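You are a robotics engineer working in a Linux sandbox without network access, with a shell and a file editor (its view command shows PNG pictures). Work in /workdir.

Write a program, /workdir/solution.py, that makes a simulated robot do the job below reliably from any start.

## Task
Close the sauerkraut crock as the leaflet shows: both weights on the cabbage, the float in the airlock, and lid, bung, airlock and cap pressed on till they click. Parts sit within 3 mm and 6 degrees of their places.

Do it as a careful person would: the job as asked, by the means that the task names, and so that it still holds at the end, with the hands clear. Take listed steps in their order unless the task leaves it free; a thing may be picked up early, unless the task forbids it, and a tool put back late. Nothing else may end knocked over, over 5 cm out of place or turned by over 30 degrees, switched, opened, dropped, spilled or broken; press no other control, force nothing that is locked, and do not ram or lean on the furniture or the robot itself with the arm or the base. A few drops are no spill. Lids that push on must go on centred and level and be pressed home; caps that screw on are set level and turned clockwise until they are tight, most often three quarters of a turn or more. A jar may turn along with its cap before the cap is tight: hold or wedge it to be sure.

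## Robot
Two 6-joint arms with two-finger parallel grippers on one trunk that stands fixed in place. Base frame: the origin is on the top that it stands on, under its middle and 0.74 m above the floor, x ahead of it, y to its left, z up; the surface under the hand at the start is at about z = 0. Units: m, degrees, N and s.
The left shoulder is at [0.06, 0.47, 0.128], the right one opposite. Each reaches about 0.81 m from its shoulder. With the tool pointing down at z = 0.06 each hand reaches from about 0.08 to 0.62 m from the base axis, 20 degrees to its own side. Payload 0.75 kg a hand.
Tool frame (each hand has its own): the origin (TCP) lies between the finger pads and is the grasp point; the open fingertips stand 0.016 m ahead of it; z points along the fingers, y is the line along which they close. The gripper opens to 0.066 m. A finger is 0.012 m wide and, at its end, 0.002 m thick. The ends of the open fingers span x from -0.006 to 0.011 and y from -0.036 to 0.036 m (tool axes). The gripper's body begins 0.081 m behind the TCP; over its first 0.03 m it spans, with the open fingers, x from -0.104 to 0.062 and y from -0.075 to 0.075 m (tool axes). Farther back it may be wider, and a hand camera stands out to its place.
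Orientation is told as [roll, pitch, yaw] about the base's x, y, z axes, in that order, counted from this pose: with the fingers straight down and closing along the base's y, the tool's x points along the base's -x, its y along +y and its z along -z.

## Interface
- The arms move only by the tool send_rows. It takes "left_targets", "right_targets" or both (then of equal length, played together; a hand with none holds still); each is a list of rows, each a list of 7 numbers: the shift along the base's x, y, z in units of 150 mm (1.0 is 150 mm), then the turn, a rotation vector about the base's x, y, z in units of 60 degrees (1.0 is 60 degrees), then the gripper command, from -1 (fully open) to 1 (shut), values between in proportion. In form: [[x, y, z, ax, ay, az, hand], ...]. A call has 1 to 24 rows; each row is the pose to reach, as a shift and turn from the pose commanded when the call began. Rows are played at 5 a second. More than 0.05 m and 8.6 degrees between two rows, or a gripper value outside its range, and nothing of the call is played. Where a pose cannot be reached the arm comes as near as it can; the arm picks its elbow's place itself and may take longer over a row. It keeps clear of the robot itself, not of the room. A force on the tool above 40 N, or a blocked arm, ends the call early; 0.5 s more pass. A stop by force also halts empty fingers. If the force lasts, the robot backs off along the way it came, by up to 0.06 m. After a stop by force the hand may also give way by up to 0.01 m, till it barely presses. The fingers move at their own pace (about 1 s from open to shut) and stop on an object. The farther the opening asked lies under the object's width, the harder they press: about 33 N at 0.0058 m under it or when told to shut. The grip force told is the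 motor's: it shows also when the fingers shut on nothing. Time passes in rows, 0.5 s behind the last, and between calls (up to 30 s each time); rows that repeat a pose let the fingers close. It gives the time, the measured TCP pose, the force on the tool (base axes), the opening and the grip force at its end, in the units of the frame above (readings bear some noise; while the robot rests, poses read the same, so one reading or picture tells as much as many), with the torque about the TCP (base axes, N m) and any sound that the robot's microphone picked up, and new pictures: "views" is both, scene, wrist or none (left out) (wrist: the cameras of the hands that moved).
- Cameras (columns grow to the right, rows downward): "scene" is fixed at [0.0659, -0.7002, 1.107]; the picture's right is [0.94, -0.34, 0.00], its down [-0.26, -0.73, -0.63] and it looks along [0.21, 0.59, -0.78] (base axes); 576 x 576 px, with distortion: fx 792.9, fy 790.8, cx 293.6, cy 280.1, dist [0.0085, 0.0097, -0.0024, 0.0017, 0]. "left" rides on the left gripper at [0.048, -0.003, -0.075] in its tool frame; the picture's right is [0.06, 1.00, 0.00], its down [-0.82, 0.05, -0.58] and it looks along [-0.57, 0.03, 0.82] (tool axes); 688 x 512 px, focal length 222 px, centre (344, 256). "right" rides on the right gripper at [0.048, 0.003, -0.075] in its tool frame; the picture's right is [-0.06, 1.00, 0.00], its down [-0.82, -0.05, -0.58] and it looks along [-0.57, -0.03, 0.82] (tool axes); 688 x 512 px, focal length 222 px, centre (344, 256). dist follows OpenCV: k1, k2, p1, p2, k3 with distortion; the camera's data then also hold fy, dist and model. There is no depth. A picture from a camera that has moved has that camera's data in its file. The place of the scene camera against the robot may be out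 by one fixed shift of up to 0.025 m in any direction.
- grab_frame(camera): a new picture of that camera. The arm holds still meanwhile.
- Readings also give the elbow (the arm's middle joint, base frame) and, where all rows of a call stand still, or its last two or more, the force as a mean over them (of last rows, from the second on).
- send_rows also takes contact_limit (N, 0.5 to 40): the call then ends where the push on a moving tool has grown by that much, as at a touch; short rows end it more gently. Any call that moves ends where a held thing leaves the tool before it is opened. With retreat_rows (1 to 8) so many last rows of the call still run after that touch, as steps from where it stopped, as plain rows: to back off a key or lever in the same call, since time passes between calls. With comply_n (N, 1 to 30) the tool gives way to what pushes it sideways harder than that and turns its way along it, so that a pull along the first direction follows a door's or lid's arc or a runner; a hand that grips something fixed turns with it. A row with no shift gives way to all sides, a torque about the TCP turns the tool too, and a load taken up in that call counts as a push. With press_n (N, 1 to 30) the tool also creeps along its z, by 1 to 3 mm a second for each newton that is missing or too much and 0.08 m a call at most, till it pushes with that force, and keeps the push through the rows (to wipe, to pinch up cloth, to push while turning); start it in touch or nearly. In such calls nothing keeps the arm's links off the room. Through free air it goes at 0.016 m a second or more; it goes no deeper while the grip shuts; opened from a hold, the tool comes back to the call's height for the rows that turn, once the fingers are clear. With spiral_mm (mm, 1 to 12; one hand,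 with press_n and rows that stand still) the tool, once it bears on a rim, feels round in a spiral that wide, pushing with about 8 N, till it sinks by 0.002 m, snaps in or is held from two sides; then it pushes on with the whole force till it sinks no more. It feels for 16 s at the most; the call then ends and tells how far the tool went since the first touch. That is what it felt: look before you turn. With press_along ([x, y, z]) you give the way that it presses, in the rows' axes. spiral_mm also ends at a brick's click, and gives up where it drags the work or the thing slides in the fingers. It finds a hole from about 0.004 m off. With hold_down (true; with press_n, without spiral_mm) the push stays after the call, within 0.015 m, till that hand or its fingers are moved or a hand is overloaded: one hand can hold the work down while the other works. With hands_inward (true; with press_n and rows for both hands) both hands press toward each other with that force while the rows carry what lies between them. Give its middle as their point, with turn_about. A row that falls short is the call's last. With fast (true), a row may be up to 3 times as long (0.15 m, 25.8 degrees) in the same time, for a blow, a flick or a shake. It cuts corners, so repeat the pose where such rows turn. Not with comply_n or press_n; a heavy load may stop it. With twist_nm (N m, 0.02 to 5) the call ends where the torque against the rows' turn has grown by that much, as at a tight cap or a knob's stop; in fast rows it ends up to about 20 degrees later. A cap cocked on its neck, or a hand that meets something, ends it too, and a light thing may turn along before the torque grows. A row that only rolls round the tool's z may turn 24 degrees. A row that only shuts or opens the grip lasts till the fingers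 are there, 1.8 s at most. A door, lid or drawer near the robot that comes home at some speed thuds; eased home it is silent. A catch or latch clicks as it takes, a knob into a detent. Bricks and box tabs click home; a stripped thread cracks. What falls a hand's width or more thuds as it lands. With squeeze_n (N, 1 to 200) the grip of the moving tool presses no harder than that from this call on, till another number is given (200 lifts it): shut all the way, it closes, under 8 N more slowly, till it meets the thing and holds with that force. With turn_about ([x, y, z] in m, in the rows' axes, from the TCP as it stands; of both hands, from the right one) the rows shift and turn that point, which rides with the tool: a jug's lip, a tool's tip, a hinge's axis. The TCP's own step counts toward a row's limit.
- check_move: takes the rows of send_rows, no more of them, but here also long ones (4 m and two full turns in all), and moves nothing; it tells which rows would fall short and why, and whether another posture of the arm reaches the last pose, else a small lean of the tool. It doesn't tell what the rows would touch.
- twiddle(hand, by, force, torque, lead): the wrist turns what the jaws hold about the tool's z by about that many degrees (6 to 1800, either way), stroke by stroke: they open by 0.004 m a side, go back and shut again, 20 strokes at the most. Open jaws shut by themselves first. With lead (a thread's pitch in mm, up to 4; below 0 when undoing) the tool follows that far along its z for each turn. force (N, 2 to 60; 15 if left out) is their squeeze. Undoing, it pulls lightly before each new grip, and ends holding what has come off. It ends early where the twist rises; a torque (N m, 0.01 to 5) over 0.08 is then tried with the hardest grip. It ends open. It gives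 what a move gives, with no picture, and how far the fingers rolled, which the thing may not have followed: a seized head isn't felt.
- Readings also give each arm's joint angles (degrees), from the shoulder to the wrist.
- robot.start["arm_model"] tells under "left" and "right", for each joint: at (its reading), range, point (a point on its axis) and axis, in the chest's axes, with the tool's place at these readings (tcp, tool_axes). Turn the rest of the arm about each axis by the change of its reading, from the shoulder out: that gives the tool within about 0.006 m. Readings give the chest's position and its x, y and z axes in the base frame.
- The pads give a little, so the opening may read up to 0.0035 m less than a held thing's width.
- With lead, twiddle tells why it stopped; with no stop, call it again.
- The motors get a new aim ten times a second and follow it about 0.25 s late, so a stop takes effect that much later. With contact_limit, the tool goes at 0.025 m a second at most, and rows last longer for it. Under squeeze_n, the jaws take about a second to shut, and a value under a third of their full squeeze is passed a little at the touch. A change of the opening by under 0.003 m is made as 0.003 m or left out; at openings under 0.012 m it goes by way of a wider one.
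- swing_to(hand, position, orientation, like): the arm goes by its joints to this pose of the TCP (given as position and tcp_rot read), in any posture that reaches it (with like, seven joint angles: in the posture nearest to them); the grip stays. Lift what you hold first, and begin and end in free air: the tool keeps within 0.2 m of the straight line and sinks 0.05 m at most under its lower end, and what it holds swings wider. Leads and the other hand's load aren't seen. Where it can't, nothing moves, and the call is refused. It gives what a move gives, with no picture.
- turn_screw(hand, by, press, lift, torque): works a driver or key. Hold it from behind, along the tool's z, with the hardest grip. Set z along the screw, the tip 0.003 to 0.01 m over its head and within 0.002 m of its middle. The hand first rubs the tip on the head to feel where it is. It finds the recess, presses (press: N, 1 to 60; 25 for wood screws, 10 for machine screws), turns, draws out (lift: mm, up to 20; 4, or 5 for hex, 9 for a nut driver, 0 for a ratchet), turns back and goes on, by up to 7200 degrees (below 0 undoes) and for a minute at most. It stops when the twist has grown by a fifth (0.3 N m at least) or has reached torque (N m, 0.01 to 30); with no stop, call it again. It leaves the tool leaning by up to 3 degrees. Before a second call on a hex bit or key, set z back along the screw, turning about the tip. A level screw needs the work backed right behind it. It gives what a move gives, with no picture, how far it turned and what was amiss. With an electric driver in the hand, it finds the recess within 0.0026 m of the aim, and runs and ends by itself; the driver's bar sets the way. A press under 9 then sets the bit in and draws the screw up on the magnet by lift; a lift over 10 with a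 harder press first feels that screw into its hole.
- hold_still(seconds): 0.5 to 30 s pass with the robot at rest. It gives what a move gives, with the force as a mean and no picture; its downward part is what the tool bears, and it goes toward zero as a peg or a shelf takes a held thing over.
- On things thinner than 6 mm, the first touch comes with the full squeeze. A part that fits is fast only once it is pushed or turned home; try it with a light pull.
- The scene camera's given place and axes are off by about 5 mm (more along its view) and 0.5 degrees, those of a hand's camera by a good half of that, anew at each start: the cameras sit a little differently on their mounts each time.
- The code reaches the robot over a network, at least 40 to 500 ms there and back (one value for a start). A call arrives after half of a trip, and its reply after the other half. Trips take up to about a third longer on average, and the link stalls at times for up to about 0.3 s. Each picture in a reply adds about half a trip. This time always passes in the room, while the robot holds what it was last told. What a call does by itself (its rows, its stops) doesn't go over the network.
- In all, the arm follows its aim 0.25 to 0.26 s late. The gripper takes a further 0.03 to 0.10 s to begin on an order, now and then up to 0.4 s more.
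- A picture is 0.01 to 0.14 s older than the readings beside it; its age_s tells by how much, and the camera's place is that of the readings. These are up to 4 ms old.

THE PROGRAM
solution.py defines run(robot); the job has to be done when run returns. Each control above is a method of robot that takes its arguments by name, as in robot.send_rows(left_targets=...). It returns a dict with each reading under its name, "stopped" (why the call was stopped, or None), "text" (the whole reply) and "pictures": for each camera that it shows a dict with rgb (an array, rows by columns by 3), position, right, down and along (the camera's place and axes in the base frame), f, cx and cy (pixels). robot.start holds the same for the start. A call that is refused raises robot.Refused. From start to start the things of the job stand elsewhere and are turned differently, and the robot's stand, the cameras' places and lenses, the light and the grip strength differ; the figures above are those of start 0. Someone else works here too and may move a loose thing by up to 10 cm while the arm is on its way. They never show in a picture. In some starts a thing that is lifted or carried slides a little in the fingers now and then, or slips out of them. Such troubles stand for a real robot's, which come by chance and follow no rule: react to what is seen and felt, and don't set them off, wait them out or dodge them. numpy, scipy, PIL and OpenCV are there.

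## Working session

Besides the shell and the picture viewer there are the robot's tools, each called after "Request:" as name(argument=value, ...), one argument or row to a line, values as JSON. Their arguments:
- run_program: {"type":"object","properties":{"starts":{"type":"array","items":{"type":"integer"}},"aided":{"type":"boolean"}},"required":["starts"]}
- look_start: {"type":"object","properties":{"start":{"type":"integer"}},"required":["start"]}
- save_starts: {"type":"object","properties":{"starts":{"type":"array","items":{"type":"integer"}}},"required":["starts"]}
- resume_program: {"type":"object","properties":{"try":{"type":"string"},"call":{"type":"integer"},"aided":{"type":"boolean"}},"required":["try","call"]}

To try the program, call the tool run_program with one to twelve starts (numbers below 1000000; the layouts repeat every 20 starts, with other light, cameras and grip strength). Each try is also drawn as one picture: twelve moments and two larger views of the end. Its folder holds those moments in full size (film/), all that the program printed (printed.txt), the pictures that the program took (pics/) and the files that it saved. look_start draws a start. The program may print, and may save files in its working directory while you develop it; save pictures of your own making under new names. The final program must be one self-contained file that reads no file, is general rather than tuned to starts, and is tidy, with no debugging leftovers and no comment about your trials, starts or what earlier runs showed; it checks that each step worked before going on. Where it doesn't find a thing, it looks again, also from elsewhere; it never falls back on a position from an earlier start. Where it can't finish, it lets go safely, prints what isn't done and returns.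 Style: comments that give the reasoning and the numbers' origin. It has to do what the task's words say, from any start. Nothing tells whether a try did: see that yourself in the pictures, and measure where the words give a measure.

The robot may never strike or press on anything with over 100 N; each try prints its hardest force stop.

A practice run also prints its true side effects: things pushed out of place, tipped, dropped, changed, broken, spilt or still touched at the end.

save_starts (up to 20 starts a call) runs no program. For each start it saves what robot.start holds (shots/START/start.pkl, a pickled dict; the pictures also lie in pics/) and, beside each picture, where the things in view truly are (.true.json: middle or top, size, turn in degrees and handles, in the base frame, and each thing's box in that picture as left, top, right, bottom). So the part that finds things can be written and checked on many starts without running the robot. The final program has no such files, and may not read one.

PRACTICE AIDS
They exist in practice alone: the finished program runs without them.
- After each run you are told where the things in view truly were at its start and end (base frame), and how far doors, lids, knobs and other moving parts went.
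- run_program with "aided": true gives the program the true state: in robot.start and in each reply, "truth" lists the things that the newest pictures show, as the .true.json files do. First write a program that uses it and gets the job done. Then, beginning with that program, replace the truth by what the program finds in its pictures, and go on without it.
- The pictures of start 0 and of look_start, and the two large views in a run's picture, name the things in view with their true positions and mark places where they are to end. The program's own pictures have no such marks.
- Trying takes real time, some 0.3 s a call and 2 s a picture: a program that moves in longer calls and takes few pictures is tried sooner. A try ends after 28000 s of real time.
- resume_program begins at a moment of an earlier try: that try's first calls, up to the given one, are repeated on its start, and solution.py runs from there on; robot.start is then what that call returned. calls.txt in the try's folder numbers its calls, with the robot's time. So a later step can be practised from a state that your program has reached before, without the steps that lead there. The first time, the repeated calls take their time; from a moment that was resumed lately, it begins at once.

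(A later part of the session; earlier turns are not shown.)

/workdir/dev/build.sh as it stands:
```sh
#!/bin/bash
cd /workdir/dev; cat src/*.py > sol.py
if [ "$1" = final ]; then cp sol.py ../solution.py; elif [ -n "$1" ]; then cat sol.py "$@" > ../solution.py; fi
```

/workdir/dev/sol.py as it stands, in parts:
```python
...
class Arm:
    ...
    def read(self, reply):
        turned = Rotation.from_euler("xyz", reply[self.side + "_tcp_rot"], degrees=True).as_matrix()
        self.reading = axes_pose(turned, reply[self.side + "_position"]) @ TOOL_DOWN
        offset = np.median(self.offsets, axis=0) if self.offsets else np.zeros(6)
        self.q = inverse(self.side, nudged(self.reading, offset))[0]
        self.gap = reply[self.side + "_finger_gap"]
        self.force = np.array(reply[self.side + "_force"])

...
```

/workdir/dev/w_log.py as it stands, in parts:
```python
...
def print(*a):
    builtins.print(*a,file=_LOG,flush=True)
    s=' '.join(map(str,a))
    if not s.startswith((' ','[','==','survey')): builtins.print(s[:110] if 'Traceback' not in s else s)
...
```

```bash
cd /workdir/dev; cat src/60_plan.py
```

```text
# ---------------------------------------------------------------------------
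# Planning: which hand takes a part how, and by which way it gets there.
# ---------------------------------------------------------------------------
# The spot on the pads that bears on a part, and how far the pads' corners reach beyond it.
PAD = FINGER_MIDDLE + Z * 0.012
PAD_AHEAD, PAD_ASIDE = FINGER_TIP - PAD[2], 5.5 * MM
SPINS = turn(2, np.arange(-180, 180, 10) * DEG)
HOVER = 0.05
RELEASE = 0.01  # how much wider than the part the fingers open to let it go
CRACK = 3.2 * MM  # just over the least change of the opening that the gripper makes
# The mast between the arms, as (x, y, z, radius).
MAST = np.array([(-0.2 * z, 0, z, 0.05) for z in np.arange(0, 0.5, 0.04)])
# The robot refuses to move a hand into a cylinder around each arm's stand; its size is from check_move.
STAND_RADIUS, STAND_HEIGHT = 0.11, 0.085
FINGER_BALLS, HAND_BALLS = 12, len(hand_balls(0))

# A way to hold a part: the width that is gripped, the gap to come with, the squeeze in N, and
# the tool's poses in the part's frame.
Hold = namedtuple("Hold", "width opening squeeze grasps")
Plan = namedtuple("Plan", "cost part arm hold grasp goal")


def spins_of(shape):
    return SPINS if shape.round else np.eye(4)[None]


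def across(shape, lowest):
    """Grasps at every lean about the line on which the fingers close, with their tips down to this height."""
    leans = (np.arange(-50, 51, 10) if shape in (WEIGHT, LID) else np.arange(-180, 180, 7.5)) * DEG
    corner = PAD_AHEAD * abs(np.cos(leans)) + PAD_ASIDE * abs(np.sin(leans))
    # Taken from below, a part stands on its top, and the tips have to stay off the table.
    heights = np.minimum(lowest + corner, np.where(abs(leans) > np.pi / 2, shape.height - 3 * MM - corner, np.inf))
    poses = aimed(np.outer(heights, Z) + shape.middle * Y, 0, leans) @ shift(-PAD)
    if shape.round:
        return poses
    return np.vstack([poses, shift(shape.middle) @ turn(2, np.pi) @ shift(-shape.middle) @ poses])


# The fingertips stay 2 to 3 mm above what lies below them.  The rubber and
# the thin plastic are held lightly, so that they keep their shape.
HOLDS = {shape: Hold(width * MM, opening * MM, squeeze, across(shape, lowest * MM))
         for shape, width, opening, squeeze, lowest in [
             (WEIGHT, 12, 27, FULL_SQUEEZE, 17.5), (LID, 46, 66, FULL_SQUEEZE, 22.5), (BUNG, 36, 60, 9, 18),
             (CUP, 37, 54, 14, 46), (FLOAT, 23, 50, 12, 26), (CAP, 44, 66, 14, 3)]}
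# An airlock that lies crosswise at the end of the arm's reach can still be
# fetched by the two ends of its barrel, with the fingertips just short of the stem.
BY_ENDS = Hold(55 * MM, OPEN_GAP, 14,
               shift(BARREL) @ turn(0, [np.pi / 2, -np.pi / 2]) @ shift(-PAD - Z * (7 * MM + PAD_AHEAD)))


class Planner:
    def __init__(self, world, arms):
        self.world, self.arms = world, arms
        self.shunned = []  # tool poses at which something went wrong

    def other(self, arm):
        return self.arms[1 - self.arms.index(arm)]

    def parked(self, arm):
        """Out at the arm's own side, high enough to be over everything, looking across the table."""
        out = np.sign(SHOULDER[arm.side][1])
        return self.world.joints(arm.side, aimed([0.32, out * 0.45, 0.29], -out * 70 * DEG, 0))[0]

    def room_for(self, points, but=()):
        """Distance from points to the table and to all that stands on it."""
        room = np.minimum(points[..., 2], self.world.room_at(points))
        from_stand = np.minimum(*(norm((points - shoulder)[..., :2], axis=-1) for shoulder in SHOULDER.values()))
        room = np.minimum(room, box_distance(from_stand - STAND_RADIUS, points[..., 2] - STAND_HEIGHT))
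        for part in self.world.parts:
            if part not in but:
                room = np.minimum(room, part.shape.distance(carry(inv(part.pose), points)))
        return room

    def clearance(self, arm, q, gap, other_q, but=()):
        """The least room around the arm.  All but the fingers' ends count as 5 mm thicker."""
        centres, radii = self.world.balls(arm.side, q, gap)
        radii = radii + 5 * MM * (np.arange(len(radii)) >= FINGER_BALLS)
        room = np.minimum(centres[..., 1] - self.world.walls[0], self.world.walls[1] - centres[..., 1]) + 5 * MM
        room[..., :HAND_BALLS] = np.minimum(room[..., :HAND_BALLS], self.room_for(centres[..., :HAND_BALLS, :], but))
        others, sizes = self.world.balls(self.other(arm).side, other_q, OPEN_GAP)
        for *centre, size in np.vstack([np.c_[others, sizes][FINGER_BALLS:], MAST]):
            room = np.minimum(room, norm(centres - centre, axis=-1) - size)
        return (room - radii).min(-1)

    def effort(self, arm, tools, gap, but=()):
        """How awkward it is to come down to these tool poses; infinite where it can't be done."""
        q, span = self.world.joints(arm.side, np.stack([tools, raised(tools, HOVER)]))
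        spare = np.minimum(q - Q_LOW, Q_HIGH - q).min((0, -1))
        stretch = FULL_REACH - span.max(0)
        # Jaws that aren't level would meet a lying part one before the other.
        askew, lean = tools[..., 2, 1], lean_of(tools @ TOOL_DOWN)
        # A camera that looks level hardly sees the crock below the load, nor how far off the load is.
        downwards = -(tools @ CAMERA_MOUNT[arm.side])[..., 2, 2]
        possible = (spare > 0) & (stretch > 0.01) & (abs(askew) < 0.36) & (lean < 100 * DEG) & (downwards > -0.1)
        room = np.full(possible.shape, -1.0)
        room[possible] = self.clearance(arm, q[:, possible], gap, self.parked(self.other(arm)), but).min(0)
        # The forearm's roll is the softest joint, so the tool should lean in the arm's plane.
        cost = (0.02 / np.maximum(stretch, 0.01) + np.exp(-spare / (5 * DEG)) + 3 * np.sin(q[0, ..., 3]) ** 2
                + 0.05 * q[0, ..., 5] ** 2 + lean**2 + 200 * askew**2 + 3 * np.exp(-np.maximum(room, 0) / 0.004)
                + 5 * np.maximum(0.3 - downwards, 0))
        for tool in self.shunned:
            near = norm(tools[..., :3, 3] - tool[:3, 3], axis=-1) < 0.08
            cost = cost + 2 * near * np.exp(-norm(tools[..., :3, :3] - tool[:3, :3], axis=(-2, -1)) ** 2 / 0.4)
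        return np.where(room > 0, cost, np.inf)

    def efforts(self, part, pose, hold, gap):
        """The effort for each arm, each turn about a round part's axis and each grasp, with the part at a pose."""
        tools = pose @ spins_of(part.shape)[:, None] @ hold.grasps
        costs = np.array([self.effort(arm, tools, gap, [part]) for arm in self.arms])
        if part.shape is FLOAT:
            # From near its axis the camera would see only its top, and not how it leans.
            off_axis = norm((hold.grasps @ CAMERA_MOUNT["left"])[:, :2, 3], axis=1)
            costs += 2 * np.exp(-(off_axis / 0.03) ** 4)
        return costs

    def plans(self, part, hold, goals):
        """For each goal, the best plan to take the part there."""
        taking, plans = self.efforts(part, part.pose, hold, hold.opening), []
        for goal in goals:
            costs = taking.min(1) + self.efforts(part, goal, hold, hold.width + RELEASE).min(1)
            arm, grasp = np.unravel_index(costs.argmin(), costs.shape)
            spin = spins_of(part.shape)[taking[arm, :, grasp].argmin()]
            plans.append(Plan(costs.min(), part, self.arms[arm], hold, spin @ hold.grasps[grasp], goal))
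        return plans

    def spare_places(self, part):
        """Poses in which the part could be laid on bare table, with room for the fingers around it."""
        spots = TABLE[::7, ::7][self.world.bare[::7, ::7]]
        spots = spots[(spots[:, 0] > 0.15) & (spots[:, 0] < 0.55) & (abs(spots[:, 1]) < 0.45)]
        room = self.world.room_at(spots)
        for other in self.world.parts:
            if other is not part:
                room = np.minimum(room, norm((spots - other.middle)[:, :2], axis=1) - other.shape.radius)
        spots = spots[np.argsort(-room)[:max(3, np.count_nonzero(room > max(part.shape.radius, 0.04) + 0.04))]][:24]
        # A part that has tipped over may take several moves to right; none of them tips it further.
        usual, *fallen = RESTS[part.shape]
        rests = [usual] + [rest for rest in fallen if lean_of(rest) < lean_of(part.pose) + 45 * DEG]
        return np.array([shift(spot) @ spin @ rest for rest in rests for spot in spots
                         for spin in (SPINS[::4] if lies(rest) or not part.shape.round else SPINS[:1])])

    def relay(self, part, goals):
        """The plan to lay the part where it is best taken anew, for one of the goals; its cost is that of both ways."""
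        usual, places, plans = HOLDS[part.shape], self.spare_places(part), []

        def efforts(poses, hold, gap):
            return np.array([self.efforts(part, pose, hold, gap).min(1) for pose in poses])

        stopping = efforts(places, usual, usual.opening)
        onwards = (stopping + efforts(goals, usual, usual.width + RELEASE).min(0)).min((1, 2))
        for hold in [usual, BY_ENDS] if part.shape is CUP and lies(part.pose) else [usual]:
            # The usual hold is the surer one.
            laying = stopping if hold is usual else efforts(places, hold, hold.opening) + 5
            costs = (efforts([part.pose], hold, hold.opening) + laying).min((1, 2)) + onwards
            plans.append(self.plans(part, hold, [places[costs.argmin()]])[0]._replace(cost=costs.min()))
        return min(plans, key=lambda plan: plan.cost)

    def route(self, arm, end):
        """Joint angles for a way up, across and down: the lowest with room to spare."""
        ends = np.array([arm.q, end])
        tools = self.world.tool(arm.side, ends)
        far = norm(tools[0, :3, 3] - tools[1, :3, 3]) > 0.08
        best = None
        for height in ([] if far else [0.0]) + [0.17, 0.21, 0.25, 0.29, 0.33]:
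            tops = shift(np.outer(np.maximum(height - tools[:, 2, 3], 0), Z)) @ tools
            path = [ends[0], *np.clip(self.world.joints(arm.side, tops)[0], Q_LOW, Q_HIGH), ends[1]]
            q = arm.off_walls(densely(path, 2 * DEG))
            room = self.clearance(arm, q, arm.gap, self.other(arm).q)
            along = self.world.tool(arm.side, q)
            if arm.load:
                outline = carry(along @ arm.in_hand, np.vstack(arm.load.shape.pieces)[::3])
                room = np.minimum(room, self.room_for(outline).min(-1))
            # Near its ends the way can't have more room than they have.
            gone = norm(along[:, None, :3, 3] - tools[:, :3, 3], axis=-1)
            shortfall = (np.minimum(0.04 if arm.load else 0.03, (room[[0, -1]] + 0.25 * gone).min(1)) - room).max()
            if best is None or shortfall < best[0] - 2 * MM:
                best = shortfall, room.min(), path
            if shortfall < 3 * MM:
                break
        return best[2][1:]
```

```bash
cd /workdir; cat runs/038_start500/printed.txt; grep -n "" runs/038_start500/calls.txt | sed -n '330,480p' | cut -c1-150
```

```text
Setback: the cap is upside down
Setback: the cap is upside down
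The crock is closed.
330:330 560.4 s send_rows
331:331 561.6 s send_rows
332:332 562.9 s send_rows
333:333 564.1 s send_rows
334:334 565.3 s send_rows
335:335 565.4 s grab_frame
336:336 567.2 s send_rows
337:337 568.4 s send_rows
338:338 569.6 s send_rows
339:339 571.7 s send_rows
340:340 572.9 s send_rows
341:341 574.1 s send_rows
342:342 575.3 s send_rows
343:343 575.4 s grab_frame
344:344 577.2 s send_rows
345:345 578.5 s send_rows
346:346 579.7 s send_rows
347:347 580.9 s send_rows
348:348 582.9 s send_rows
349:349 584.1 s send_rows
350:350 585.4 s send_rows
351:351 586.6 s send_rows
352:352 587.8 s send_rows
353:353 589.0 s send_rows
354:354 589.1 s grab_frame
355:355 590.8 s send_rows
356:356 592.0 s send_rows
357:357 593.2 s send_rows
358:358 595.2 s send_rows
359:359 596.5 s send_rows
360:360 597.7 s send_rows
361:361 598.9 s send_rows
362:362 599.0 s grab_frame
363:363 600.6 s send_rows
364:364 601.8 s send_rows
365:365 603.0 s send_rows
366:366 604.2 s send_rows
367:367 606.4 s send_rows
368:368 607.6 s send_rows
369:369 608.8 s send_rows
370:370 610.0 s send_rows
371:371 610.1 s grab_frame
372:372 611.9 s send_rows
373:373 613.1 s send_rows
374:374 614.3 s send_rows
375:375 615.5 s send_rows
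376:376 617.7 s send_rows
377:377 619.0 s send_rows
378:378 620.0 s send_rows
379:379 620.1 s grab_frame
380:380 626.0 s send_rows
381:381 628.6 s send_rows
382:382 628.7 s grab_frame
383:383 630.0 s send_rows
384:384 631.2 s send_rows
385:385 632.4 s send_rows
386:386 633.6 s send_rows
387:387 634.9 s send_rows
388:388 637.1 s send_rows
389:389 639.3 s send_rows
390:390 641.1 s send_rows
391:391 641.2 s grab_frame
392:392 643.1 s send_rows
393:393 646.5 s send_rows
394:394 646.6 s grab_frame
395:395 648.2 s send_rows
396:396 648.3 s grab_frame
397:397 649.6 s send_rows
398:398 650.9 s send_rows
399:399 652.1 s send_rows
400:400 653.3 s send_rows
401:401 654.5 s send_rows
402:402 657.5 s send_rows
403:403 657.6 s grab_frame
404:404 660.1 s send_rows
405:405 660.2 s grab_frame
406:406 665.8 s send_rows
407:407 671.2 s send_rows
408:408 675.0 s send_rows
409:409 675.1 s grab_frame
410:410 676.8 s send_rows
411:411 678.0 s send_rows
412:412 679.2 s send_rows
413:413 680.5 s send_rows
414:414 681.7 s send_rows
415:415 681.8 s grab_frame
416:416 683.5 s send_rows
417:417 684.7 s send_rows
418:418 686.0 s send_rows
419:419 688.4 s send_rows
420:420 689.7 s send_rows
421:421 690.9 s send_rows
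422:422 692.1 s send_rows
423:423 693.3 s send_rows
424:424 693.4 s grab_frame
425:425 695.1 s send_rows
426:426 696.3 s send_rows
427:427 697.5 s send_rows
428:428 698.8 s send_rows
429:429 701.2 s send_rows
430:430 702.4 s send_rows
431:431 703.6 s send_rows
432:432 704.8 s send_rows
433:433 706.0 s send_rows
434:434 706.1 s grab_frame
435:435 708.0 s send_rows
436:436 709.2 s send_rows
437:437 710.4 s send_rows
438:438 712.8 s send_rows
439:439 714.0 s send_rows
440:440 715.3 s send_rows
441:441 716.5 s send_rows
442:442 717.7 s send_rows
443:443 717.8 s grab_frame
444:444 719.6 s send_rows
445:445 720.8 s send_rows
446:446 722.0 s send_rows
447:447 724.4 s send_rows
448:448 725.6 s send_rows
449:449 726.9 s send_rows
450:450 728.1 s send_rows
451:451 729.3 s send_rows
452:452 730.5 s send_rows
453:453 730.6 s grab_frame
454:454 732.3 s send_rows
455:455 733.5 s send_rows
456:456 734.8 s send_rows
457:457 737.2 s send_rows
458:458 738.4 s send_rows
459:459 739.6 s send_rows
460:460 740.8 s send_rows
461:461 742.0 s send_rows
462:462 743.3 s send_rows
463:463 743.4 s grab_frame
464:464 744.9 s send_rows
465:465 746.1 s send_rows
466:466 747.4 s send_rows
467:467 749.8 s send_rows
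468:468 751.0 s send_rows
469:469 752.2 s send_rows
470:470 753.4 s send_rows
471:471 754.6 s send_rows
472:472 754.7 s grab_frame
473:473 756.3 s send_rows
474:474 757.5 s send_rows
475:475 758.7 s send_rows
476:476 761.1 s send_rows
477:477 762.3 s send_rows
478:478 764.0 s send_rows
479:479 764.0 s grab_frame
480:480 770.0 s send_rows
```

```bash
cd /workdir; sed -n '296,330p' runs/038_start500/calls.txt | tr '\n' ';'; cat > solution.py <<'E'
import numpy as np
def run(robot):
    def show(rep):
        print({k:rep[k] for k in rep if k.endswith(('position','tcp_rot','force','gap'))})
        for t in rep.get('truth',[]):
            if t['name'].startswith(('airlock','rubber','crock lid','sauer')): print(t)
    show(robot.start)
    for c in ('left','right','scene'):
        show(robot.grab_frame(camera=c))
E
```

```text
296 513.4 s grab_frame;297 514.8 s send_rows;298 516.0 s send_rows;299 517.2 s send_rows;300 518.4 s send_rows;301 521.4 s send_rows;302 521.5 s grab_frame;303 524.2 s send_rows;304 524.4 s grab_frame;305 530.0 s send_rows;306 531.4 s send_rows;307 531.5 s grab_frame;308 533.2 s send_rows;309 534.4 s send_rows;310 535.6 s send_rows;311 536.9 s send_rows;312 538.1 s send_rows;313 539.3 s send_rows;314 540.5 s send_rows;315 541.7 s send_rows;316 541.8 s grab_frame;317 543.6 s send_rows;318 544.9 s send_rows;319 546.1 s send_rows;320 547.3 s send_rows;321 549.3 s send_rows;322 550.5 s send_rows;323 551.8 s send_rows;324 553.0 s send_rows;325 553.1 s grab_frame;326 554.8 s send_rows;327 556.0 s send_rows;328 557.2 s send_rows;329 558.4 s send_rows;330 560.4 s send_rows;
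```

Request:
resume_program(
  try="038_start500",
  call=320,
  aided=true,
)

```text
start 500: the program ran to its end; ended at 548 s after 3 calls; force stops 0; side effects: kraut cap is still touched; picture: runs/040_start500/film.png
truly, at the start (base frame, m): sauerkraut crock middle [0.341, 0.085, 0.068], turned 61.0 degrees; crock weight middle [0.341, 0.34, 0.016], turned 21.0 degrees; crock weight middle [0.481, 0.448, 0.016], turned -11.0 degrees; airlock float middle [0.205, 0.469, 0.018], turned -35.0 degrees; crock lid middle [0.29, -0.219, 0.018], turned 116.0 degrees; rubber bung middle [0.361, 0.486, 0.013], turned -116.0 degrees; airlock cup middle [0.5, 0.171, 0.019], turned 73.0 degrees; airlock cap middle [0.568, -0.052, 0.008], turned -35.0 degrees; leaflet middle [0.69, 0.277, 0.133], turned -84.0 degrees
truly, at the end (base frame, m): sauerkraut crock middle [0.341, 0.085, 0.068], turned 61.0 degrees; crock lid middle [0.341, 0.085, 0.145], turned -33.0 degrees; rubber bung middle [0.341, 0.085, 0.162], turned -177.0 degrees; airlock cup middle [0.341, 0.085, 0.192], turned 120.0 degrees; airlock cap middle [0.343, 0.083, 0.238], turned 14.0 degrees; leaflet middle [0.69, 0.277, 0.133], turned -84.0 degrees
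4, 0.016], 'yaw': 14.0, 'tilt': 1, 'foot_top_z': [0.23, 0.246]}
{}
{'name': 'sauerkraut crock', 'centre': [0.341, 0.085, 0.068], 'size': [0.156, 0.156, 0.135], 'yaw': 61.0, 'tilt': 0, 'foot_top_z': [0.0, 0.135]}
{'name': 'airlock float', 'centre': [0.34, 0.085, 0.207], 'size': [0.023, 0.023, 0.036], 'yaw': 123.0, 'tilt': 0, 'foot_top_z': [0.189, 0.225]}
{'name': 'crock lid', 'centre': [0.341, 0.085, 0.145], 'size': [0.156, 0.156, 0.036], 'yaw': -33.0, 'tilt': 0, 'foot_top_z': [0.127, 0.163]}
{'name': 'rubber bung', 'centre': [0.341, 0.085, 0.162], 'size': [0.036, 0.036, 0.026], 'yaw': -177.0, 'tilt': 0, 'foot_top_z': [0.149, 0.175]}
{'name': 'airlock cup', 'centre': [0.341, 0.085, 0.192], 'size': [0.037, 0.037, 0.077], 'yaw': 120.0, 'tilt': 0, 'foot_top_z': [0.153, 0.23]}
{'name': 'airlock cap', 'centre': [0.343, 0.083, 0.238], 'size': [0.044, 0.044, 0.016], 'yaw': 14.0, 'tilt': 1, 'foot_top_z': [0.23, 0.246]}
{}
{'name': 'sauerkraut crock', 'centre': [0.341, 0.085, 0.068], 'size': [0.156, 0.156, 0.135], 'yaw': 61.0, 'tilt': 0, 'foot_top_z': [0.0, 0.135]}
{'name': 'airlock float', 'centre': [0.34, 0.085, 0.207], 'size': [0.023, 0.023, 0.036], 'yaw': 123.0, 'tilt': 0, 'foot_top_z': [0.189, 0.225]}
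{'name': 'crock lid', 'centre': [0.341, 0.085, 0.145], 'size': [0.156, 0.156, 0.036], 'yaw': -33.0, 'tilt': 0, 'foot_top_z': [0.127, 0.163]}
{'name': 'rubber bung', 'centre': [0.341, 0.085, 0.162], 'size': [0.036, 0.036, 0.026], 'yaw': -177.0, 'tilt': 0, 'foot_top_z': [0.149, 0.175]}
{'name': 'airlock cup', 'centre': [0.341, 0.085, 0.192], 'size': [0.037, 0.037, 0.077], 'yaw': 120.0, 'tilt': 0, 'foot_top_z': [0.153, 0.23]}
{'name': 'airlock cap', 'centre': [0.343, 0.083, 0.238], 'size': [0.044, 0.044, 0.016], 'yaw': 14.0, 'tilt': 1, 'foot_top_z': [0.23, 0.246]}
{}
{'name': 'sauerkraut crock', 'centre': [0.341, 0.085, 0.068], 'size': [0.156, 0.156, 0.135], 'yaw': 61.0, 'tilt': 0, 'foot_top_z': [0.0, 0.135]}
{'name': 'crock lid', 'centre': [0.341, 0.085, 0.145], 'size': [0.156, 0.156, 0.036], 'yaw': -33.0, 'tilt': 0, 'foot_top_z': [0.127, 0.163]}
{'name': 'rubber bung', 'centre': [0.341, 0.085, 0.162], 'size': [0.036, 0.036, 0.026], 'yaw': -177.0, 'tilt': 0, 'foot_top_z': [0.149, 0.175]}
{'name': 'airlock cup', 'centre': [0.341, 0.085, 0.192], 'size': [0.037, 0.037, 0.077], 'yaw': 120.0, 'tilt': 0, 'foot_top_z': [0.153, 0.23]}
{'name': 'airlock cap', 'centre': [0.343, 0.083, 0.238], 'size': [0.044, 0.044, 0.016], 'yaw': 14.0, 'tilt': 1, 'foot_top_z': [0.23, 0.246]}
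```

```bash
cd /workdir; cat runs/040_start500/printed.txt | head -3 | cut -c1-700; cat > solution.py <<'E'
import numpy as np
def run(robot):
    s=robot.start
    print({k:s[k] for k in s if k.endswith(('t_position','tcp_rot','t_force','gap'))})
    rep=robot.grab_frame(camera='scene')
    for t in rep.get('truth',[]):
        if t['name'].startswith(('airlock c',)): print(t['name'],t['centre'],t['tilt'],t['foot_top_z'])
E
```

```text
{'left_position': [0.3189, 0.4489, 0.2897], 'left_tcp_rot': [0.0, -1.3, -71.5], 'left_force': [0.9, -0.6, 0.9], 'left_mean force': [1.01, -0.37, 0.57], 'left_finger_gap': 0.066, 'left_grasp_force': 0.0, 'right_position': [0.3381, 0.0843, 0.2506], 'right_tcp_rot': [-1.1, -38.9, 61.2], 'right_force': [4.6, 9.0, 7.8], 'right_mean force': [4.48, 9.75, 7.7], 'right_finger_gap': 0.0422, 'right_grasp_force': 12.7, 'chest position': [-0.0002, 0.0003, 0.1281]}
{'name': 'sauerkraut crock', 'centre': [0.341, 0.085, 0.068], 'size': [0.156, 0.156, 0.135], 'yaw': 61.0, 'tilt': 0, 'foot_top_z': [0.0, 0.135]}
{'name': 'airlock float', 'centre': [0.34, 0.085, 0.207], 'size': [0.023, 0.023, 0.036], 'yaw': 123.0, 'tilt': 0, 'foot_top_z': [0.189, 0.225]}
```

Request:
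resume_program(
  try="038_start500",
  call=315,
  aided=true,
)

```text
start 500: the program ran to its end; ended at 542 s after 1 calls; force stops 0; side effects: kraut cap is still touched; picture: runs/041_start500/film.png
truly, at the start (base frame, m): sauerkraut crock middle [0.341, 0.085, 0.068], turned 61.0 degrees; crock weight middle [0.341, 0.34, 0.016], turned 21.0 degrees; crock weight middle [0.481, 0.448, 0.016], turned -11.0 degrees; airlock float middle [0.205, 0.469, 0.018], turned -35.0 degrees; crock lid middle [0.29, -0.219, 0.018], turned 116.0 degrees; rubber bung middle [0.361, 0.486, 0.013], turned -116.0 degrees; airlock cup middle [0.5, 0.171, 0.019], turned 73.0 degrees; airlock cap middle [0.568, -0.052, 0.008], turned -35.0 degrees; leaflet middle [0.69, 0.277, 0.133], turned -84.0 degrees
truly, at the end (base frame, m): sauerkraut crock middle [0.341, 0.085, 0.068], turned 61.0 degrees; crock weight middle [0.315, 0.065, 0.114], turned 130.0 degrees; crock weight middle [0.364, 0.105, 0.114], turned -50.0 degrees; airlock float middle [0.34, 0.085, 0.207], turned 123.0 degrees; crock lid middle [0.341, 0.085, 0.145], turned -33.0 degrees; rubber bung middle [0.341, 0.085, 0.162], turned -177.0 degrees; airlock cup middle [0.341, 0.085, 0.192], turned 120.0 degrees; airlock cap middle [0.34, 0.085, 0.245], turned 14.0 degrees; leaflet middle [0.69, 0.277, 0.133], turned -84.0 degrees
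{'left_position': [0.319, 0.4488, 0.2897], 'left_tcp_rot': [0.0, -1.3, -71.5], 'left_force': [1.1, -0.7, 1.0], 'left_finger_gap': 0.066, 'right_position': [0.3348, 0.0862, 0.2582], 'right_tcp_rot': [-2.0, -38.4, 61.7], 'right_force': [5.7, 12.6, 4.1], 'right_finger_gap': 0.0422}
airlock cup [0.341, 0.085, 0.192] 0 [0.153, 0.23]
airlock cap [0.34, 0.085, 0.245] 1 [0.237, 0.254]
```

Request:
resume_program(
  try="038_start500",
  call=318,
  aided=true,
)

```text
start 500: the program ran to its end; ended at 545 s after 1 calls; force stops 0; side effects: kraut cap is still touched; picture: runs/042_start500/film.png
truly, at the start (base frame, m): sauerkraut crock middle [0.341, 0.085, 0.068], turned 61.0 degrees; crock weight middle [0.341, 0.34, 0.016], turned 21.0 degrees; crock weight middle [0.481, 0.448, 0.016], turned -11.0 degrees; airlock float middle [0.205, 0.469, 0.018], turned -35.0 degrees; crock lid middle [0.29, -0.219, 0.018], turned 116.0 degrees; rubber bung middle [0.361, 0.486, 0.013], turned -116.0 degrees; airlock cup middle [0.5, 0.171, 0.019], turned 73.0 degrees; airlock cap middle [0.568, -0.052, 0.008], turned -35.0 degrees; leaflet middle [0.69, 0.277, 0.133], turned -84.0 degrees
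truly, at the end (base frame, m): sauerkraut crock middle [0.341, 0.085, 0.068], turned 61.0 degrees; crock lid middle [0.341, 0.085, 0.145], turned -33.0 degrees; rubber bung middle [0.341, 0.085, 0.162], turned -177.0 degrees; airlock cup middle [0.341, 0.085, 0.192], turned 120.0 degrees; airlock cap middle [0.344, 0.083, 0.239], turned 14.0 degrees; leaflet middle [0.69, 0.277, 0.133], turned -84.0 degrees
{'left_position': [0.3189, 0.4488, 0.2897], 'left_tcp_rot': [0.0, -1.3, -71.5], 'left_force': [1.0, -0.7, 0.9], 'left_finger_gap': 0.066, 'right_position': [0.3383, 0.0844, 0.2516], 'right_tcp_rot': [-2.5, -38.1, 62.1], 'right_force': [4.8, 11.1, 3.8], 'right_finger_gap': 0.0422}
airlock cup [0.341, 0.085, 0.192] 0 [0.153, 0.23]
airlock cap [0.344, 0.083, 0.239] 1 [0.23, 0.247]
```

Request:
resume_program(
  try="038_start500",
  call=329,
  aided=true,
)

```text
start 500: the program ran to its end; ended at 559 s after 1 calls; force stops 0; side effects: kraut cap is still touched; picture: runs/043_start500/film.png
truly, at the start (base frame, m): sauerkraut crock middle [0.341, 0.085, 0.068], turned 61.0 degrees; crock weight middle [0.341, 0.34, 0.016], turned 21.0 degrees; crock weight middle [0.481, 0.448, 0.016], turned -11.0 degrees; airlock float middle [0.205, 0.469, 0.018], turned -35.0 degrees; crock lid middle [0.29, -0.219, 0.018], turned 116.0 degrees; rubber bung middle [0.361, 0.486, 0.013], turned -116.0 degrees; airlock cup middle [0.5, 0.171, 0.019], turned 73.0 degrees; airlock cap middle [0.568, -0.052, 0.008], turned -35.0 degrees; leaflet middle [0.69, 0.277, 0.133], turned -84.0 degrees
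truly, at the end (base frame, m): sauerkraut crock middle [0.341, 0.085, 0.068], turned 61.0 degrees; crock lid middle [0.341, 0.085, 0.145], turned -33.0 degrees; rubber bung middle [0.341, 0.085, 0.162], turned -177.0 degrees; airlock cup middle [0.341, 0.084, 0.192], turned 120.0 degrees; airlock cap middle [0.342, 0.086, 0.237], turned 14.0 degrees; leaflet middle [0.69, 0.277, 0.133], turned -84.0 degrees
{'left_position': [0.3187, 0.449, 0.2899], 'left_tcp_rot': [0.0, -1.3, -71.5], 'left_force': [0.6, -0.5, 0.8], 'left_finger_gap': 0.066, 'right_position': [0.3364, 0.0873, 0.2498], 'right_tcp_rot': [-2.0, -38.8, 61.8], 'right_force': [4.3, 8.9, 6.6], 'right_finger_gap': 0.0422}
airlock cup [0.341, 0.084, 0.192] 0 [0.153, 0.23]
airlock cap [0.342, 0.086, 0.237] 3 [0.228, 0.246]
```

Request:
resume_program(
  try="038_start500",
  call=338,
  aided=true,
)

```text
start 500: the program ran to its end; ended at 570 s after 1 calls; force stops 0; side effects: kraut cap is still touched; picture: runs/044_start500/film.png
truly, at the start (base frame, m): sauerkraut crock middle [0.341, 0.085, 0.068], turned 61.0 degrees; crock weight middle [0.341, 0.34, 0.016], turned 21.0 degrees; crock weight middle [0.481, 0.448, 0.016], turned -11.0 degrees; airlock float middle [0.205, 0.469, 0.018], turned -35.0 degrees; crock lid middle [0.29, -0.219, 0.018], turned 116.0 degrees; rubber bung middle [0.361, 0.486, 0.013], turned -116.0 degrees; airlock cup middle [0.5, 0.171, 0.019], turned 73.0 degrees; airlock cap middle [0.568, -0.052, 0.008], turned -35.0 degrees; leaflet middle [0.69, 0.277, 0.133], turned -84.0 degrees
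truly, at the end (base frame, m): sauerkraut crock middle [0.341, 0.085, 0.068], turned 61.0 degrees; crock lid middle [0.341, 0.085, 0.145], turned -33.0 degrees; rubber bung middle [0.341, 0.085, 0.162], turned -177.0 degrees; airlock cup middle [0.341, 0.085, 0.192], turned 120.0 degrees; airlock cap middle [0.341, 0.081, 0.239], turned 14.0 degrees; leaflet middle [0.69, 0.277, 0.133], turned -84.0 degrees
{'left_position': [0.3186, 0.449, 0.29], 'left_tcp_rot': [0.0, -1.3, -71.6], 'left_force': [0.4, -0.4, 0.7], 'left_finger_gap': 0.066, 'right_position': [0.3358, 0.0824, 0.2515], 'right_tcp_rot': [-1.0, -38.7, 61.0], 'right_force': [2.1, 4.5, 3.3], 'right_finger_gap': 0.0422}
airlock cup [0.341, 0.085, 0.192] 0 [0.153, 0.23]
airlock cap [0.341, 0.081, 0.239] 3 [0.23, 0.248]
```

```bash
cd /workdir; cat > solution.py <<'E'
import numpy as np
def run(robot):
    def show(s):
        print({k[6:]:s[k] for k in s if k.startswith('right') and k.endswith(('t_position','tcp_rot','t_force','gap'))}, s.get('stopped'), s.get('heard'), s.get('time_s'))
        print([l for l in s['text'].split('\n') if not l.startswith(('left_','right_','time_s','chest','truth','left j','right j'))])
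        rep=robot.grab_frame(camera='scene')
        for t in rep.get('truth',[]):
            if t['name'].startswith(('airlock c','sauer')): print('  ',t['name'],t['centre'],t['tilt'],t['foot_top_z'])
    r=robot.send_rows(right_targets=[[0,0,0,0,0,0,1]]*3,press_n=10,spiral_mm=5,press_along=[0,0,-1],views='none')
    show(r)
E
```

```text
(no output)
```

Request:
resume_program(
  try="038_start500",
  call=320,
  aided=true,
)

```text
start 500: the program ran to its end; ended at 557 s after 2 calls; force stops 0; side effects: kraut cap is still touched; picture: runs/045_start500/film.png
truly, at the start (base frame, m): sauerkraut crock middle [0.341, 0.085, 0.068], turned 61.0 degrees; crock weight middle [0.341, 0.34, 0.016], turned 21.0 degrees; crock weight middle [0.481, 0.448, 0.016], turned -11.0 degrees; airlock float middle [0.205, 0.469, 0.018], turned -35.0 degrees; crock lid middle [0.29, -0.219, 0.018], turned 116.0 degrees; rubber bung middle [0.361, 0.486, 0.013], turned -116.0 degrees; airlock cup middle [0.5, 0.171, 0.019], turned 73.0 degrees; airlock cap middle [0.568, -0.052, 0.008], turned -35.0 degrees; leaflet middle [0.69, 0.277, 0.133], turned -84.0 degrees
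truly, at the end (base frame, m): sauerkraut crock middle [0.341, 0.085, 0.068], turned 61.0 degrees; crock lid middle [0.341, 0.085, 0.145], turned -33.0 degrees; rubber bung middle [0.341, 0.085, 0.162], turned -177.0 degrees; airlock cup middle [0.341, 0.085, 0.192], turned 121.0 degrees; airlock cap middle [0.342, 0.086, 0.231], turned 12.0 degrees; leaflet middle [0.69, 0.277, 0.133], turned -84.0 degrees
{'position': [0.3368, 0.087, 0.2404], 'tcp_rot': [-0.5, -40.6, 60.9], 'force': [-0.1, 1.0, 3.5], 'finger_gap': 0.0426} stopped in row 3 (right hand): it sank and bears again, or is held from two sides; the commanded pose is now the measured one None 557.1
['the right tool went since the first touch: [-0.0012, 0.0026, -0.0103]', 'stopped in row 3 (right hand): it sank and bears again, or is held from two sides; the commanded pose is now the measured one']
   sauerkraut crock [0.341, 0.085, 0.068] 0 [0.0, 0.135]
   airlock cup [0.341, 0.085, 0.192] 0 [0.153, 0.23]
   airlock cap [0.342, 0.086, 0.231] 15 [0.216, 0.246]
```

Request:
resume_program(
  try="038_start500",
  call=338,
  aided=true,
)

```text
start 500: the program ran to its end; ended at 581 s after 2 calls; force stops 0; side effects: kraut cap is still touched; picture: runs/046_start500/film.png
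truly, at the start (base frame, m): sauerkraut crock middle [0.341, 0.085, 0.068], turned 61.0 degrees; crock weight middle [0.341, 0.34, 0.016], turned 21.0 degrees; crock weight middle [0.481, 0.448, 0.016], turned -11.0 degrees; airlock float middle [0.205, 0.469, 0.018], turned -35.0 degrees; crock lid middle [0.29, -0.219, 0.018], turned 116.0 degrees; rubber bung middle [0.361, 0.486, 0.013], turned -116.0 degrees; airlock cup middle [0.5, 0.171, 0.019], turned 73.0 degrees; airlock cap middle [0.568, -0.052, 0.008], turned -35.0 degrees; leaflet middle [0.69, 0.277, 0.133], turned -84.0 degrees
truly, at the end (base frame, m): sauerkraut crock middle [0.341, 0.085, 0.068], turned 61.0 degrees; crock lid middle [0.341, 0.085, 0.145], turned -33.0 degrees; rubber bung middle [0.341, 0.085, 0.162], turned -177.0 degrees; airlock cup middle [0.341, 0.085, 0.192], turned 120.0 degrees; airlock cap middle [0.341, 0.085, 0.227], turned 14.0 degrees; leaflet middle [0.69, 0.277, 0.133], turned -84.0 degrees
{'position': [0.3361, 0.0872, 0.2341], 'tcp_rot': [-0.1, -40.1, 60.3], 'force': [1.7, 3.1, 3.1], 'finger_gap': 0.0418} stopped in row 3 (right hand): it sank and bears again, or is held from two sides; the commanded pose is now the measured one None 580.4
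['the right tool went since the first touch: [0.0007, 0.0049, -0.0165]', 'stopped in row 3 (right hand): it sank and bears again, or is held from two sides; the commanded pose is now the measured one']
   sauerkraut crock [0.341, 0.085, 0.068] 0 [0.0, 0.135]
   airlock cup [0.341, 0.085, 0.192] 0 [0.153, 0.23]
   airlock cap [0.341, 0.085, 0.227] 0 [0.22, 0.235]
```

```bash
cd /workdir/dev; ./build.sh final; f=$(ls -d ../runs/036_start46* | head -1); grep -A12 "== insert cap" $f/detail.txt | cut -c1-330; cat > y8.py <<'E'
import glob,re,sys,numpy as np
np.set_printoptions(precision=2,suppress=True,linewidth=200)
R={}
for f in sorted(sum([glob.glob(f'/workdir/runs/{p}*/detail.txt') for p in sys.argv[1:]],[])):
    for blk in open(f).read().split('== ')[1:]:
        if not blk.startswith('insert'): continue
        n=blk.split()[1]
        L=[l for l in blk.split('\n') if l.startswith('   lower')]
        if len(L)<2: continue
        P=[np.array(x.split(),float) for x in re.findall(r'\[(.*?)\]',L[1].split(' ang ')[0])]
        P=np.array(P);z=P[:,2]-P[0,2]
        # sideways miss at the first sample that is 6 mm lower than the hover
        i=np.argmax(z<-5.5) if (z<-5.5).any() else len(z)-1
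        R.setdefault(n,[]).append((np.hypot(*P[0,:2]),np.hypot(*P[i,:2]),len(re.findall(r'look . gap \S+ \| crock',blk))))
for n,r in R.items():
    A=np.array(r);print(n,len(A),'hover pct',np.percentile(A[:,0],[50,90,97,100]),'mouth pct',np.percentile(A[:,1],[50,90,97,100]))
E
python y8.py 028 029 030 031 032 033 035 036 037
```

```text
== insert cap at 217.2 q [64. 28. 56. -3. 56.  4.] lean 38
[301] t604 look r gap 42.2 | crock err[-3.7  0.5 -0.3] tilt 0.1/0 sup 0.95 | held cap err[-4.5  1.1  0.4] tilt 0.9/0 sup 0.87 slid [-0. -0.  0.]mm [-0. -0. -0.]deg
   lower -0.0 from [-0.5 -1.4 38.3] via [-1.  -2.1 28.8] [ 0.   0.1 17.4] [0.2 0.  7.7] [0.3 0.2 2. ] [-0.3 -0.8 -0. ] ang [-1.2  0.4  0.1] F[ 7.2 13.7  4.6]
[307] t612 look r gap 42.2 | crock err[-3.8  0.5 -0.3] tilt 0.1/0 sup 0.88 | held cap err[-4.2  1.2 -0.2] tilt 1.1/2 sup 0.88 slid [ 0.   0.  -0.1]mm [-0. -0.  0.]deg
   lower 0.4 from [-0.2 -0.6 17.2] via [-0.1 -0.  10.7] [-0.7  0.1  4.2] [-1.  -0.1  1.1] [-0.4 -0.4  1.2] [-0.2  0.6  0.4] ang [-0.4 -0.2  0. ] F[ 5.6 10.7  3.4]
   lower 2.4 from [-0.2  0.6  2.9] via [-0.2  0.8  2.4] [-0.3  0.7  2.4] [-0.3 -0.5  2.4] ang [-0.  -0.4 -0.3] F[2.2 3.3 0.9]
     press [ 0.   0.2 -0.3]mm [ 0.2  0.  -0.1]deg F[1.8 3.  6.8] gap 41.9
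     press [-0.3 -0.1 -0.3]mm [ 0.2  0.2 -0. ]deg F[0.7 1.8 8. ] gap 41.9
     press [-0.2 -0.  -0.4]mm [ 0.4  0.2 -0.1]deg F[ 4.3  7.2 15.4] gap 41.9
     press [-0.2 -0.1 -0.5]mm [ 0.4  0.3 -0.1]deg F[ 5.1  8.  20.2] gap 41.9
     press [-0.2 -0.2 -0.6]mm [ 0.3  0.4 -0.1]deg F[ 3.3  7.  22. ] gap 41.9
     press [-0.3 -0.3 -1. ]mm [ 0.3  0.4 -0.1]deg F[ 1.6  1.7 22.9] gap 41.9
  [323] send_rows: None ['heard: snap']
weight 173 hover pct [0.58 1.   1.14 2.34] mouth pct [0.58 1.12 1.43 3.86]
lid 85 hover pct [0.63 0.92 1.05 2.12] mouth pct [0.61 1.25 1.54 1.62]
bung 85 hover pct [1.12 1.83 2.04 2.44] mouth pct [0.67 1.35 1.68 2.28]
airlock 85 hover pct [0.61 0.92 1.03 1.28] mouth pct [0.71 1.64 1.95 2.37]
float 86 hover pct [0.54 0.98 1.17 1.61] mouth pct [0.8  1.42 1.83 2.02]
cap 83 hover pct [0.57 0.94 1.02 1.44] mouth pct [0.63 1.16 1.74 2.13]
```

```bash
cd /workdir; cat > solution.py <<'E'
import numpy as np
def run(robot):
    s=robot.start
    print({k[6:]:s[k] for k in s if k.startswith('right') and k.endswith(('t_position','tcp_rot','t_force','gap'))})
    rep=robot.grab_frame(camera='scene')
    for t in rep.get('truth',[]):
        if t['name'].startswith(('airlock',)): print(t['name'],t['centre'],t['tilt'],t['foot_top_z'])
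E
```

```text
(no output)
```

Request:
resume_program(
  try="038_start500",
  call=347,
  aided=true,
)

```text
start 500: the program ran to its end; ended at 581 s after 1 calls; force stops 0; side effects: kraut cap is still touched; picture: runs/047_start500/film.png
truly, at the start (base frame, m): sauerkraut crock middle [0.341, 0.085, 0.068], turned 61.0 degrees; crock weight middle [0.341, 0.34, 0.016], turned 21.0 degrees; crock weight middle [0.481, 0.448, 0.016], turned -11.0 degrees; airlock float middle [0.205, 0.469, 0.018], turned -35.0 degrees; crock lid middle [0.29, -0.219, 0.018], turned 116.0 degrees; rubber bung middle [0.361, 0.486, 0.013], turned -116.0 degrees; airlock cup middle [0.5, 0.171, 0.019], turned 73.0 degrees; airlock cap middle [0.568, -0.052, 0.008], turned -35.0 degrees; leaflet middle [0.69, 0.277, 0.133], turned -84.0 degrees
truly, at the end (base frame, m): sauerkraut crock middle [0.341, 0.085, 0.068], turned 61.0 degrees; crock lid middle [0.341, 0.085, 0.145], turned -33.0 degrees; rubber bung middle [0.341, 0.085, 0.162], turned -177.0 degrees; airlock cup middle [0.341, 0.084, 0.192], turned 120.0 degrees; airlock cap middle [0.341, 0.087, 0.238], turned 14.0 degrees; leaflet middle [0.69, 0.277, 0.133], turned -84.0 degrees
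{'position': [0.335, 0.0879, 0.2505], 'tcp_rot': [-1.8, -39.5, 61.8], 'force': [4.2, 9.1, 8.0], 'finger_gap': 0.0422}
airlock cup [0.341, 0.084, 0.192] 0 [0.153, 0.23]
airlock cap [0.341, 0.087, 0.238] 1 [0.23, 0.246]
```

Request:
resume_program(
  try="038_start500",
  call=357,
  aided=true,
)

```text
start 500: the program ran to its end; ended at 593 s after 1 calls; force stops 0; side effects: kraut cap is still touched; picture: runs/048_start500/film.png
truly, at the start (base frame, m): sauerkraut crock middle [0.341, 0.085, 0.068], turned 61.0 degrees; crock weight middle [0.341, 0.34, 0.016], turned 21.0 degrees; crock weight middle [0.481, 0.448, 0.016], turned -11.0 degrees; airlock float middle [0.205, 0.469, 0.018], turned -35.0 degrees; crock lid middle [0.29, -0.219, 0.018], turned 116.0 degrees; rubber bung middle [0.361, 0.486, 0.013], turned -116.0 degrees; airlock cup middle [0.5, 0.171, 0.019], turned 73.0 degrees; airlock cap middle [0.568, -0.052, 0.008], turned -35.0 degrees; leaflet middle [0.69, 0.277, 0.133], turned -84.0 degrees
truly, at the end (base frame, m): sauerkraut crock middle [0.341, 0.085, 0.068], turned 61.0 degrees; crock lid middle [0.341, 0.085, 0.145], turned -33.0 degrees; rubber bung middle [0.341, 0.085, 0.162], turned -177.0 degrees; airlock cup middle [0.34, 0.084, 0.192], turned 120.0 degrees; airlock cap middle [0.342, 0.083, 0.238], turned 15.0 degrees; leaflet middle [0.69, 0.277, 0.133], turned -84.0 degrees
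{'position': [0.3361, 0.0836, 0.2503], 'tcp_rot': [-1.2, -39.0, 61.6], 'force': [4.9, 10.6, 7.3], 'finger_gap': 0.0422}
airlock cup [0.34, 0.084, 0.192] 0 [0.153, 0.23]
airlock cap [0.342, 0.083, 0.238] 1 [0.23, 0.246]
```

Request:
resume_program(
  try="038_start500",
  call=366,
  aided=true,
)

```text
start 500: the program ran to its end; ended at 605 s after 1 calls; force stops 0; side effects: kraut cap is still touched; picture: runs/049_start500/film.png
truly, at the start (base frame, m): sauerkraut crock middle [0.341, 0.085, 0.068], turned 61.0 degrees; crock weight middle [0.341, 0.34, 0.016], turned 21.0 degrees; crock weight middle [0.481, 0.448, 0.016], turned -11.0 degrees; airlock float middle [0.205, 0.469, 0.018], turned -35.0 degrees; crock lid middle [0.29, -0.219, 0.018], turned 116.0 degrees; rubber bung middle [0.361, 0.486, 0.013], turned -116.0 degrees; airlock cup middle [0.5, 0.171, 0.019], turned 73.0 degrees; airlock cap middle [0.568, -0.052, 0.008], turned -35.0 degrees; leaflet middle [0.69, 0.277, 0.133], turned -84.0 degrees
truly, at the end (base frame, m): sauerkraut crock middle [0.341, 0.085, 0.068], turned 61.0 degrees; crock lid middle [0.341, 0.085, 0.145], turned -33.0 degrees; rubber bung middle [0.341, 0.085, 0.162], turned -177.0 degrees; airlock cup middle [0.341, 0.085, 0.192], turned 120.0 degrees; airlock cap middle [0.339, 0.085, 0.238], turned 14.0 degrees; leaflet middle [0.69, 0.277, 0.133], turned -84.0 degrees
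{'position': [0.3334, 0.0862, 0.2505], 'tcp_rot': [-2.3, -39.2, 61.8], 'force': [4.1, 7.8, 7.4], 'finger_gap': 0.0422}
airlock cup [0.341, 0.085, 0.192] 0 [0.153, 0.23]
airlock cap [0.339, 0.085, 0.238] 1 [0.23, 0.246]
```

Request:
resume_program(
  try="038_start500",
  call=375,
  aided=true,
)

```text
start 500: the program ran to its end; ended at 616 s after 1 calls; force stops 0; side effects: kraut cap is still touched; picture: runs/050_start500/film.png
truly, at the start (base frame, m): sauerkraut crock middle [0.341, 0.085, 0.068], turned 61.0 degrees; crock weight middle [0.341, 0.34, 0.016], turned 21.0 degrees; crock weight middle [0.481, 0.448, 0.016], turned -11.0 degrees; airlock float middle [0.205, 0.469, 0.018], turned -35.0 degrees; crock lid middle [0.29, -0.219, 0.018], turned 116.0 degrees; rubber bung middle [0.361, 0.486, 0.013], turned -116.0 degrees; airlock cup middle [0.5, 0.171, 0.019], turned 73.0 degrees; airlock cap middle [0.568, -0.052, 0.008], turned -35.0 degrees; leaflet middle [0.69, 0.277, 0.133], turned -84.0 degrees
truly, at the end (base frame, m): sauerkraut crock middle [0.341, 0.085, 0.068], turned 61.0 degrees; crock lid middle [0.341, 0.085, 0.145], turned -33.0 degrees; rubber bung middle [0.341, 0.085, 0.162], turned -177.0 degrees; airlock cup middle [0.34, 0.085, 0.192], turned 121.0 degrees; airlock cap middle [0.343, 0.085, 0.238], turned 14.0 degrees; leaflet middle [0.69, 0.277, 0.133], turned -84.0 degrees
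{'position': [0.3378, 0.0857, 0.2503], 'tcp_rot': [-1.5, -39.1, 61.6], 'force': [3.7, 9.1, 8.6], 'finger_gap': 0.0422}
airlock cup [0.34, 0.085, 0.192] 0 [0.153, 0.23]
airlock cap [0.343, 0.085, 0.238] 1 [0.23, 0.246]
```

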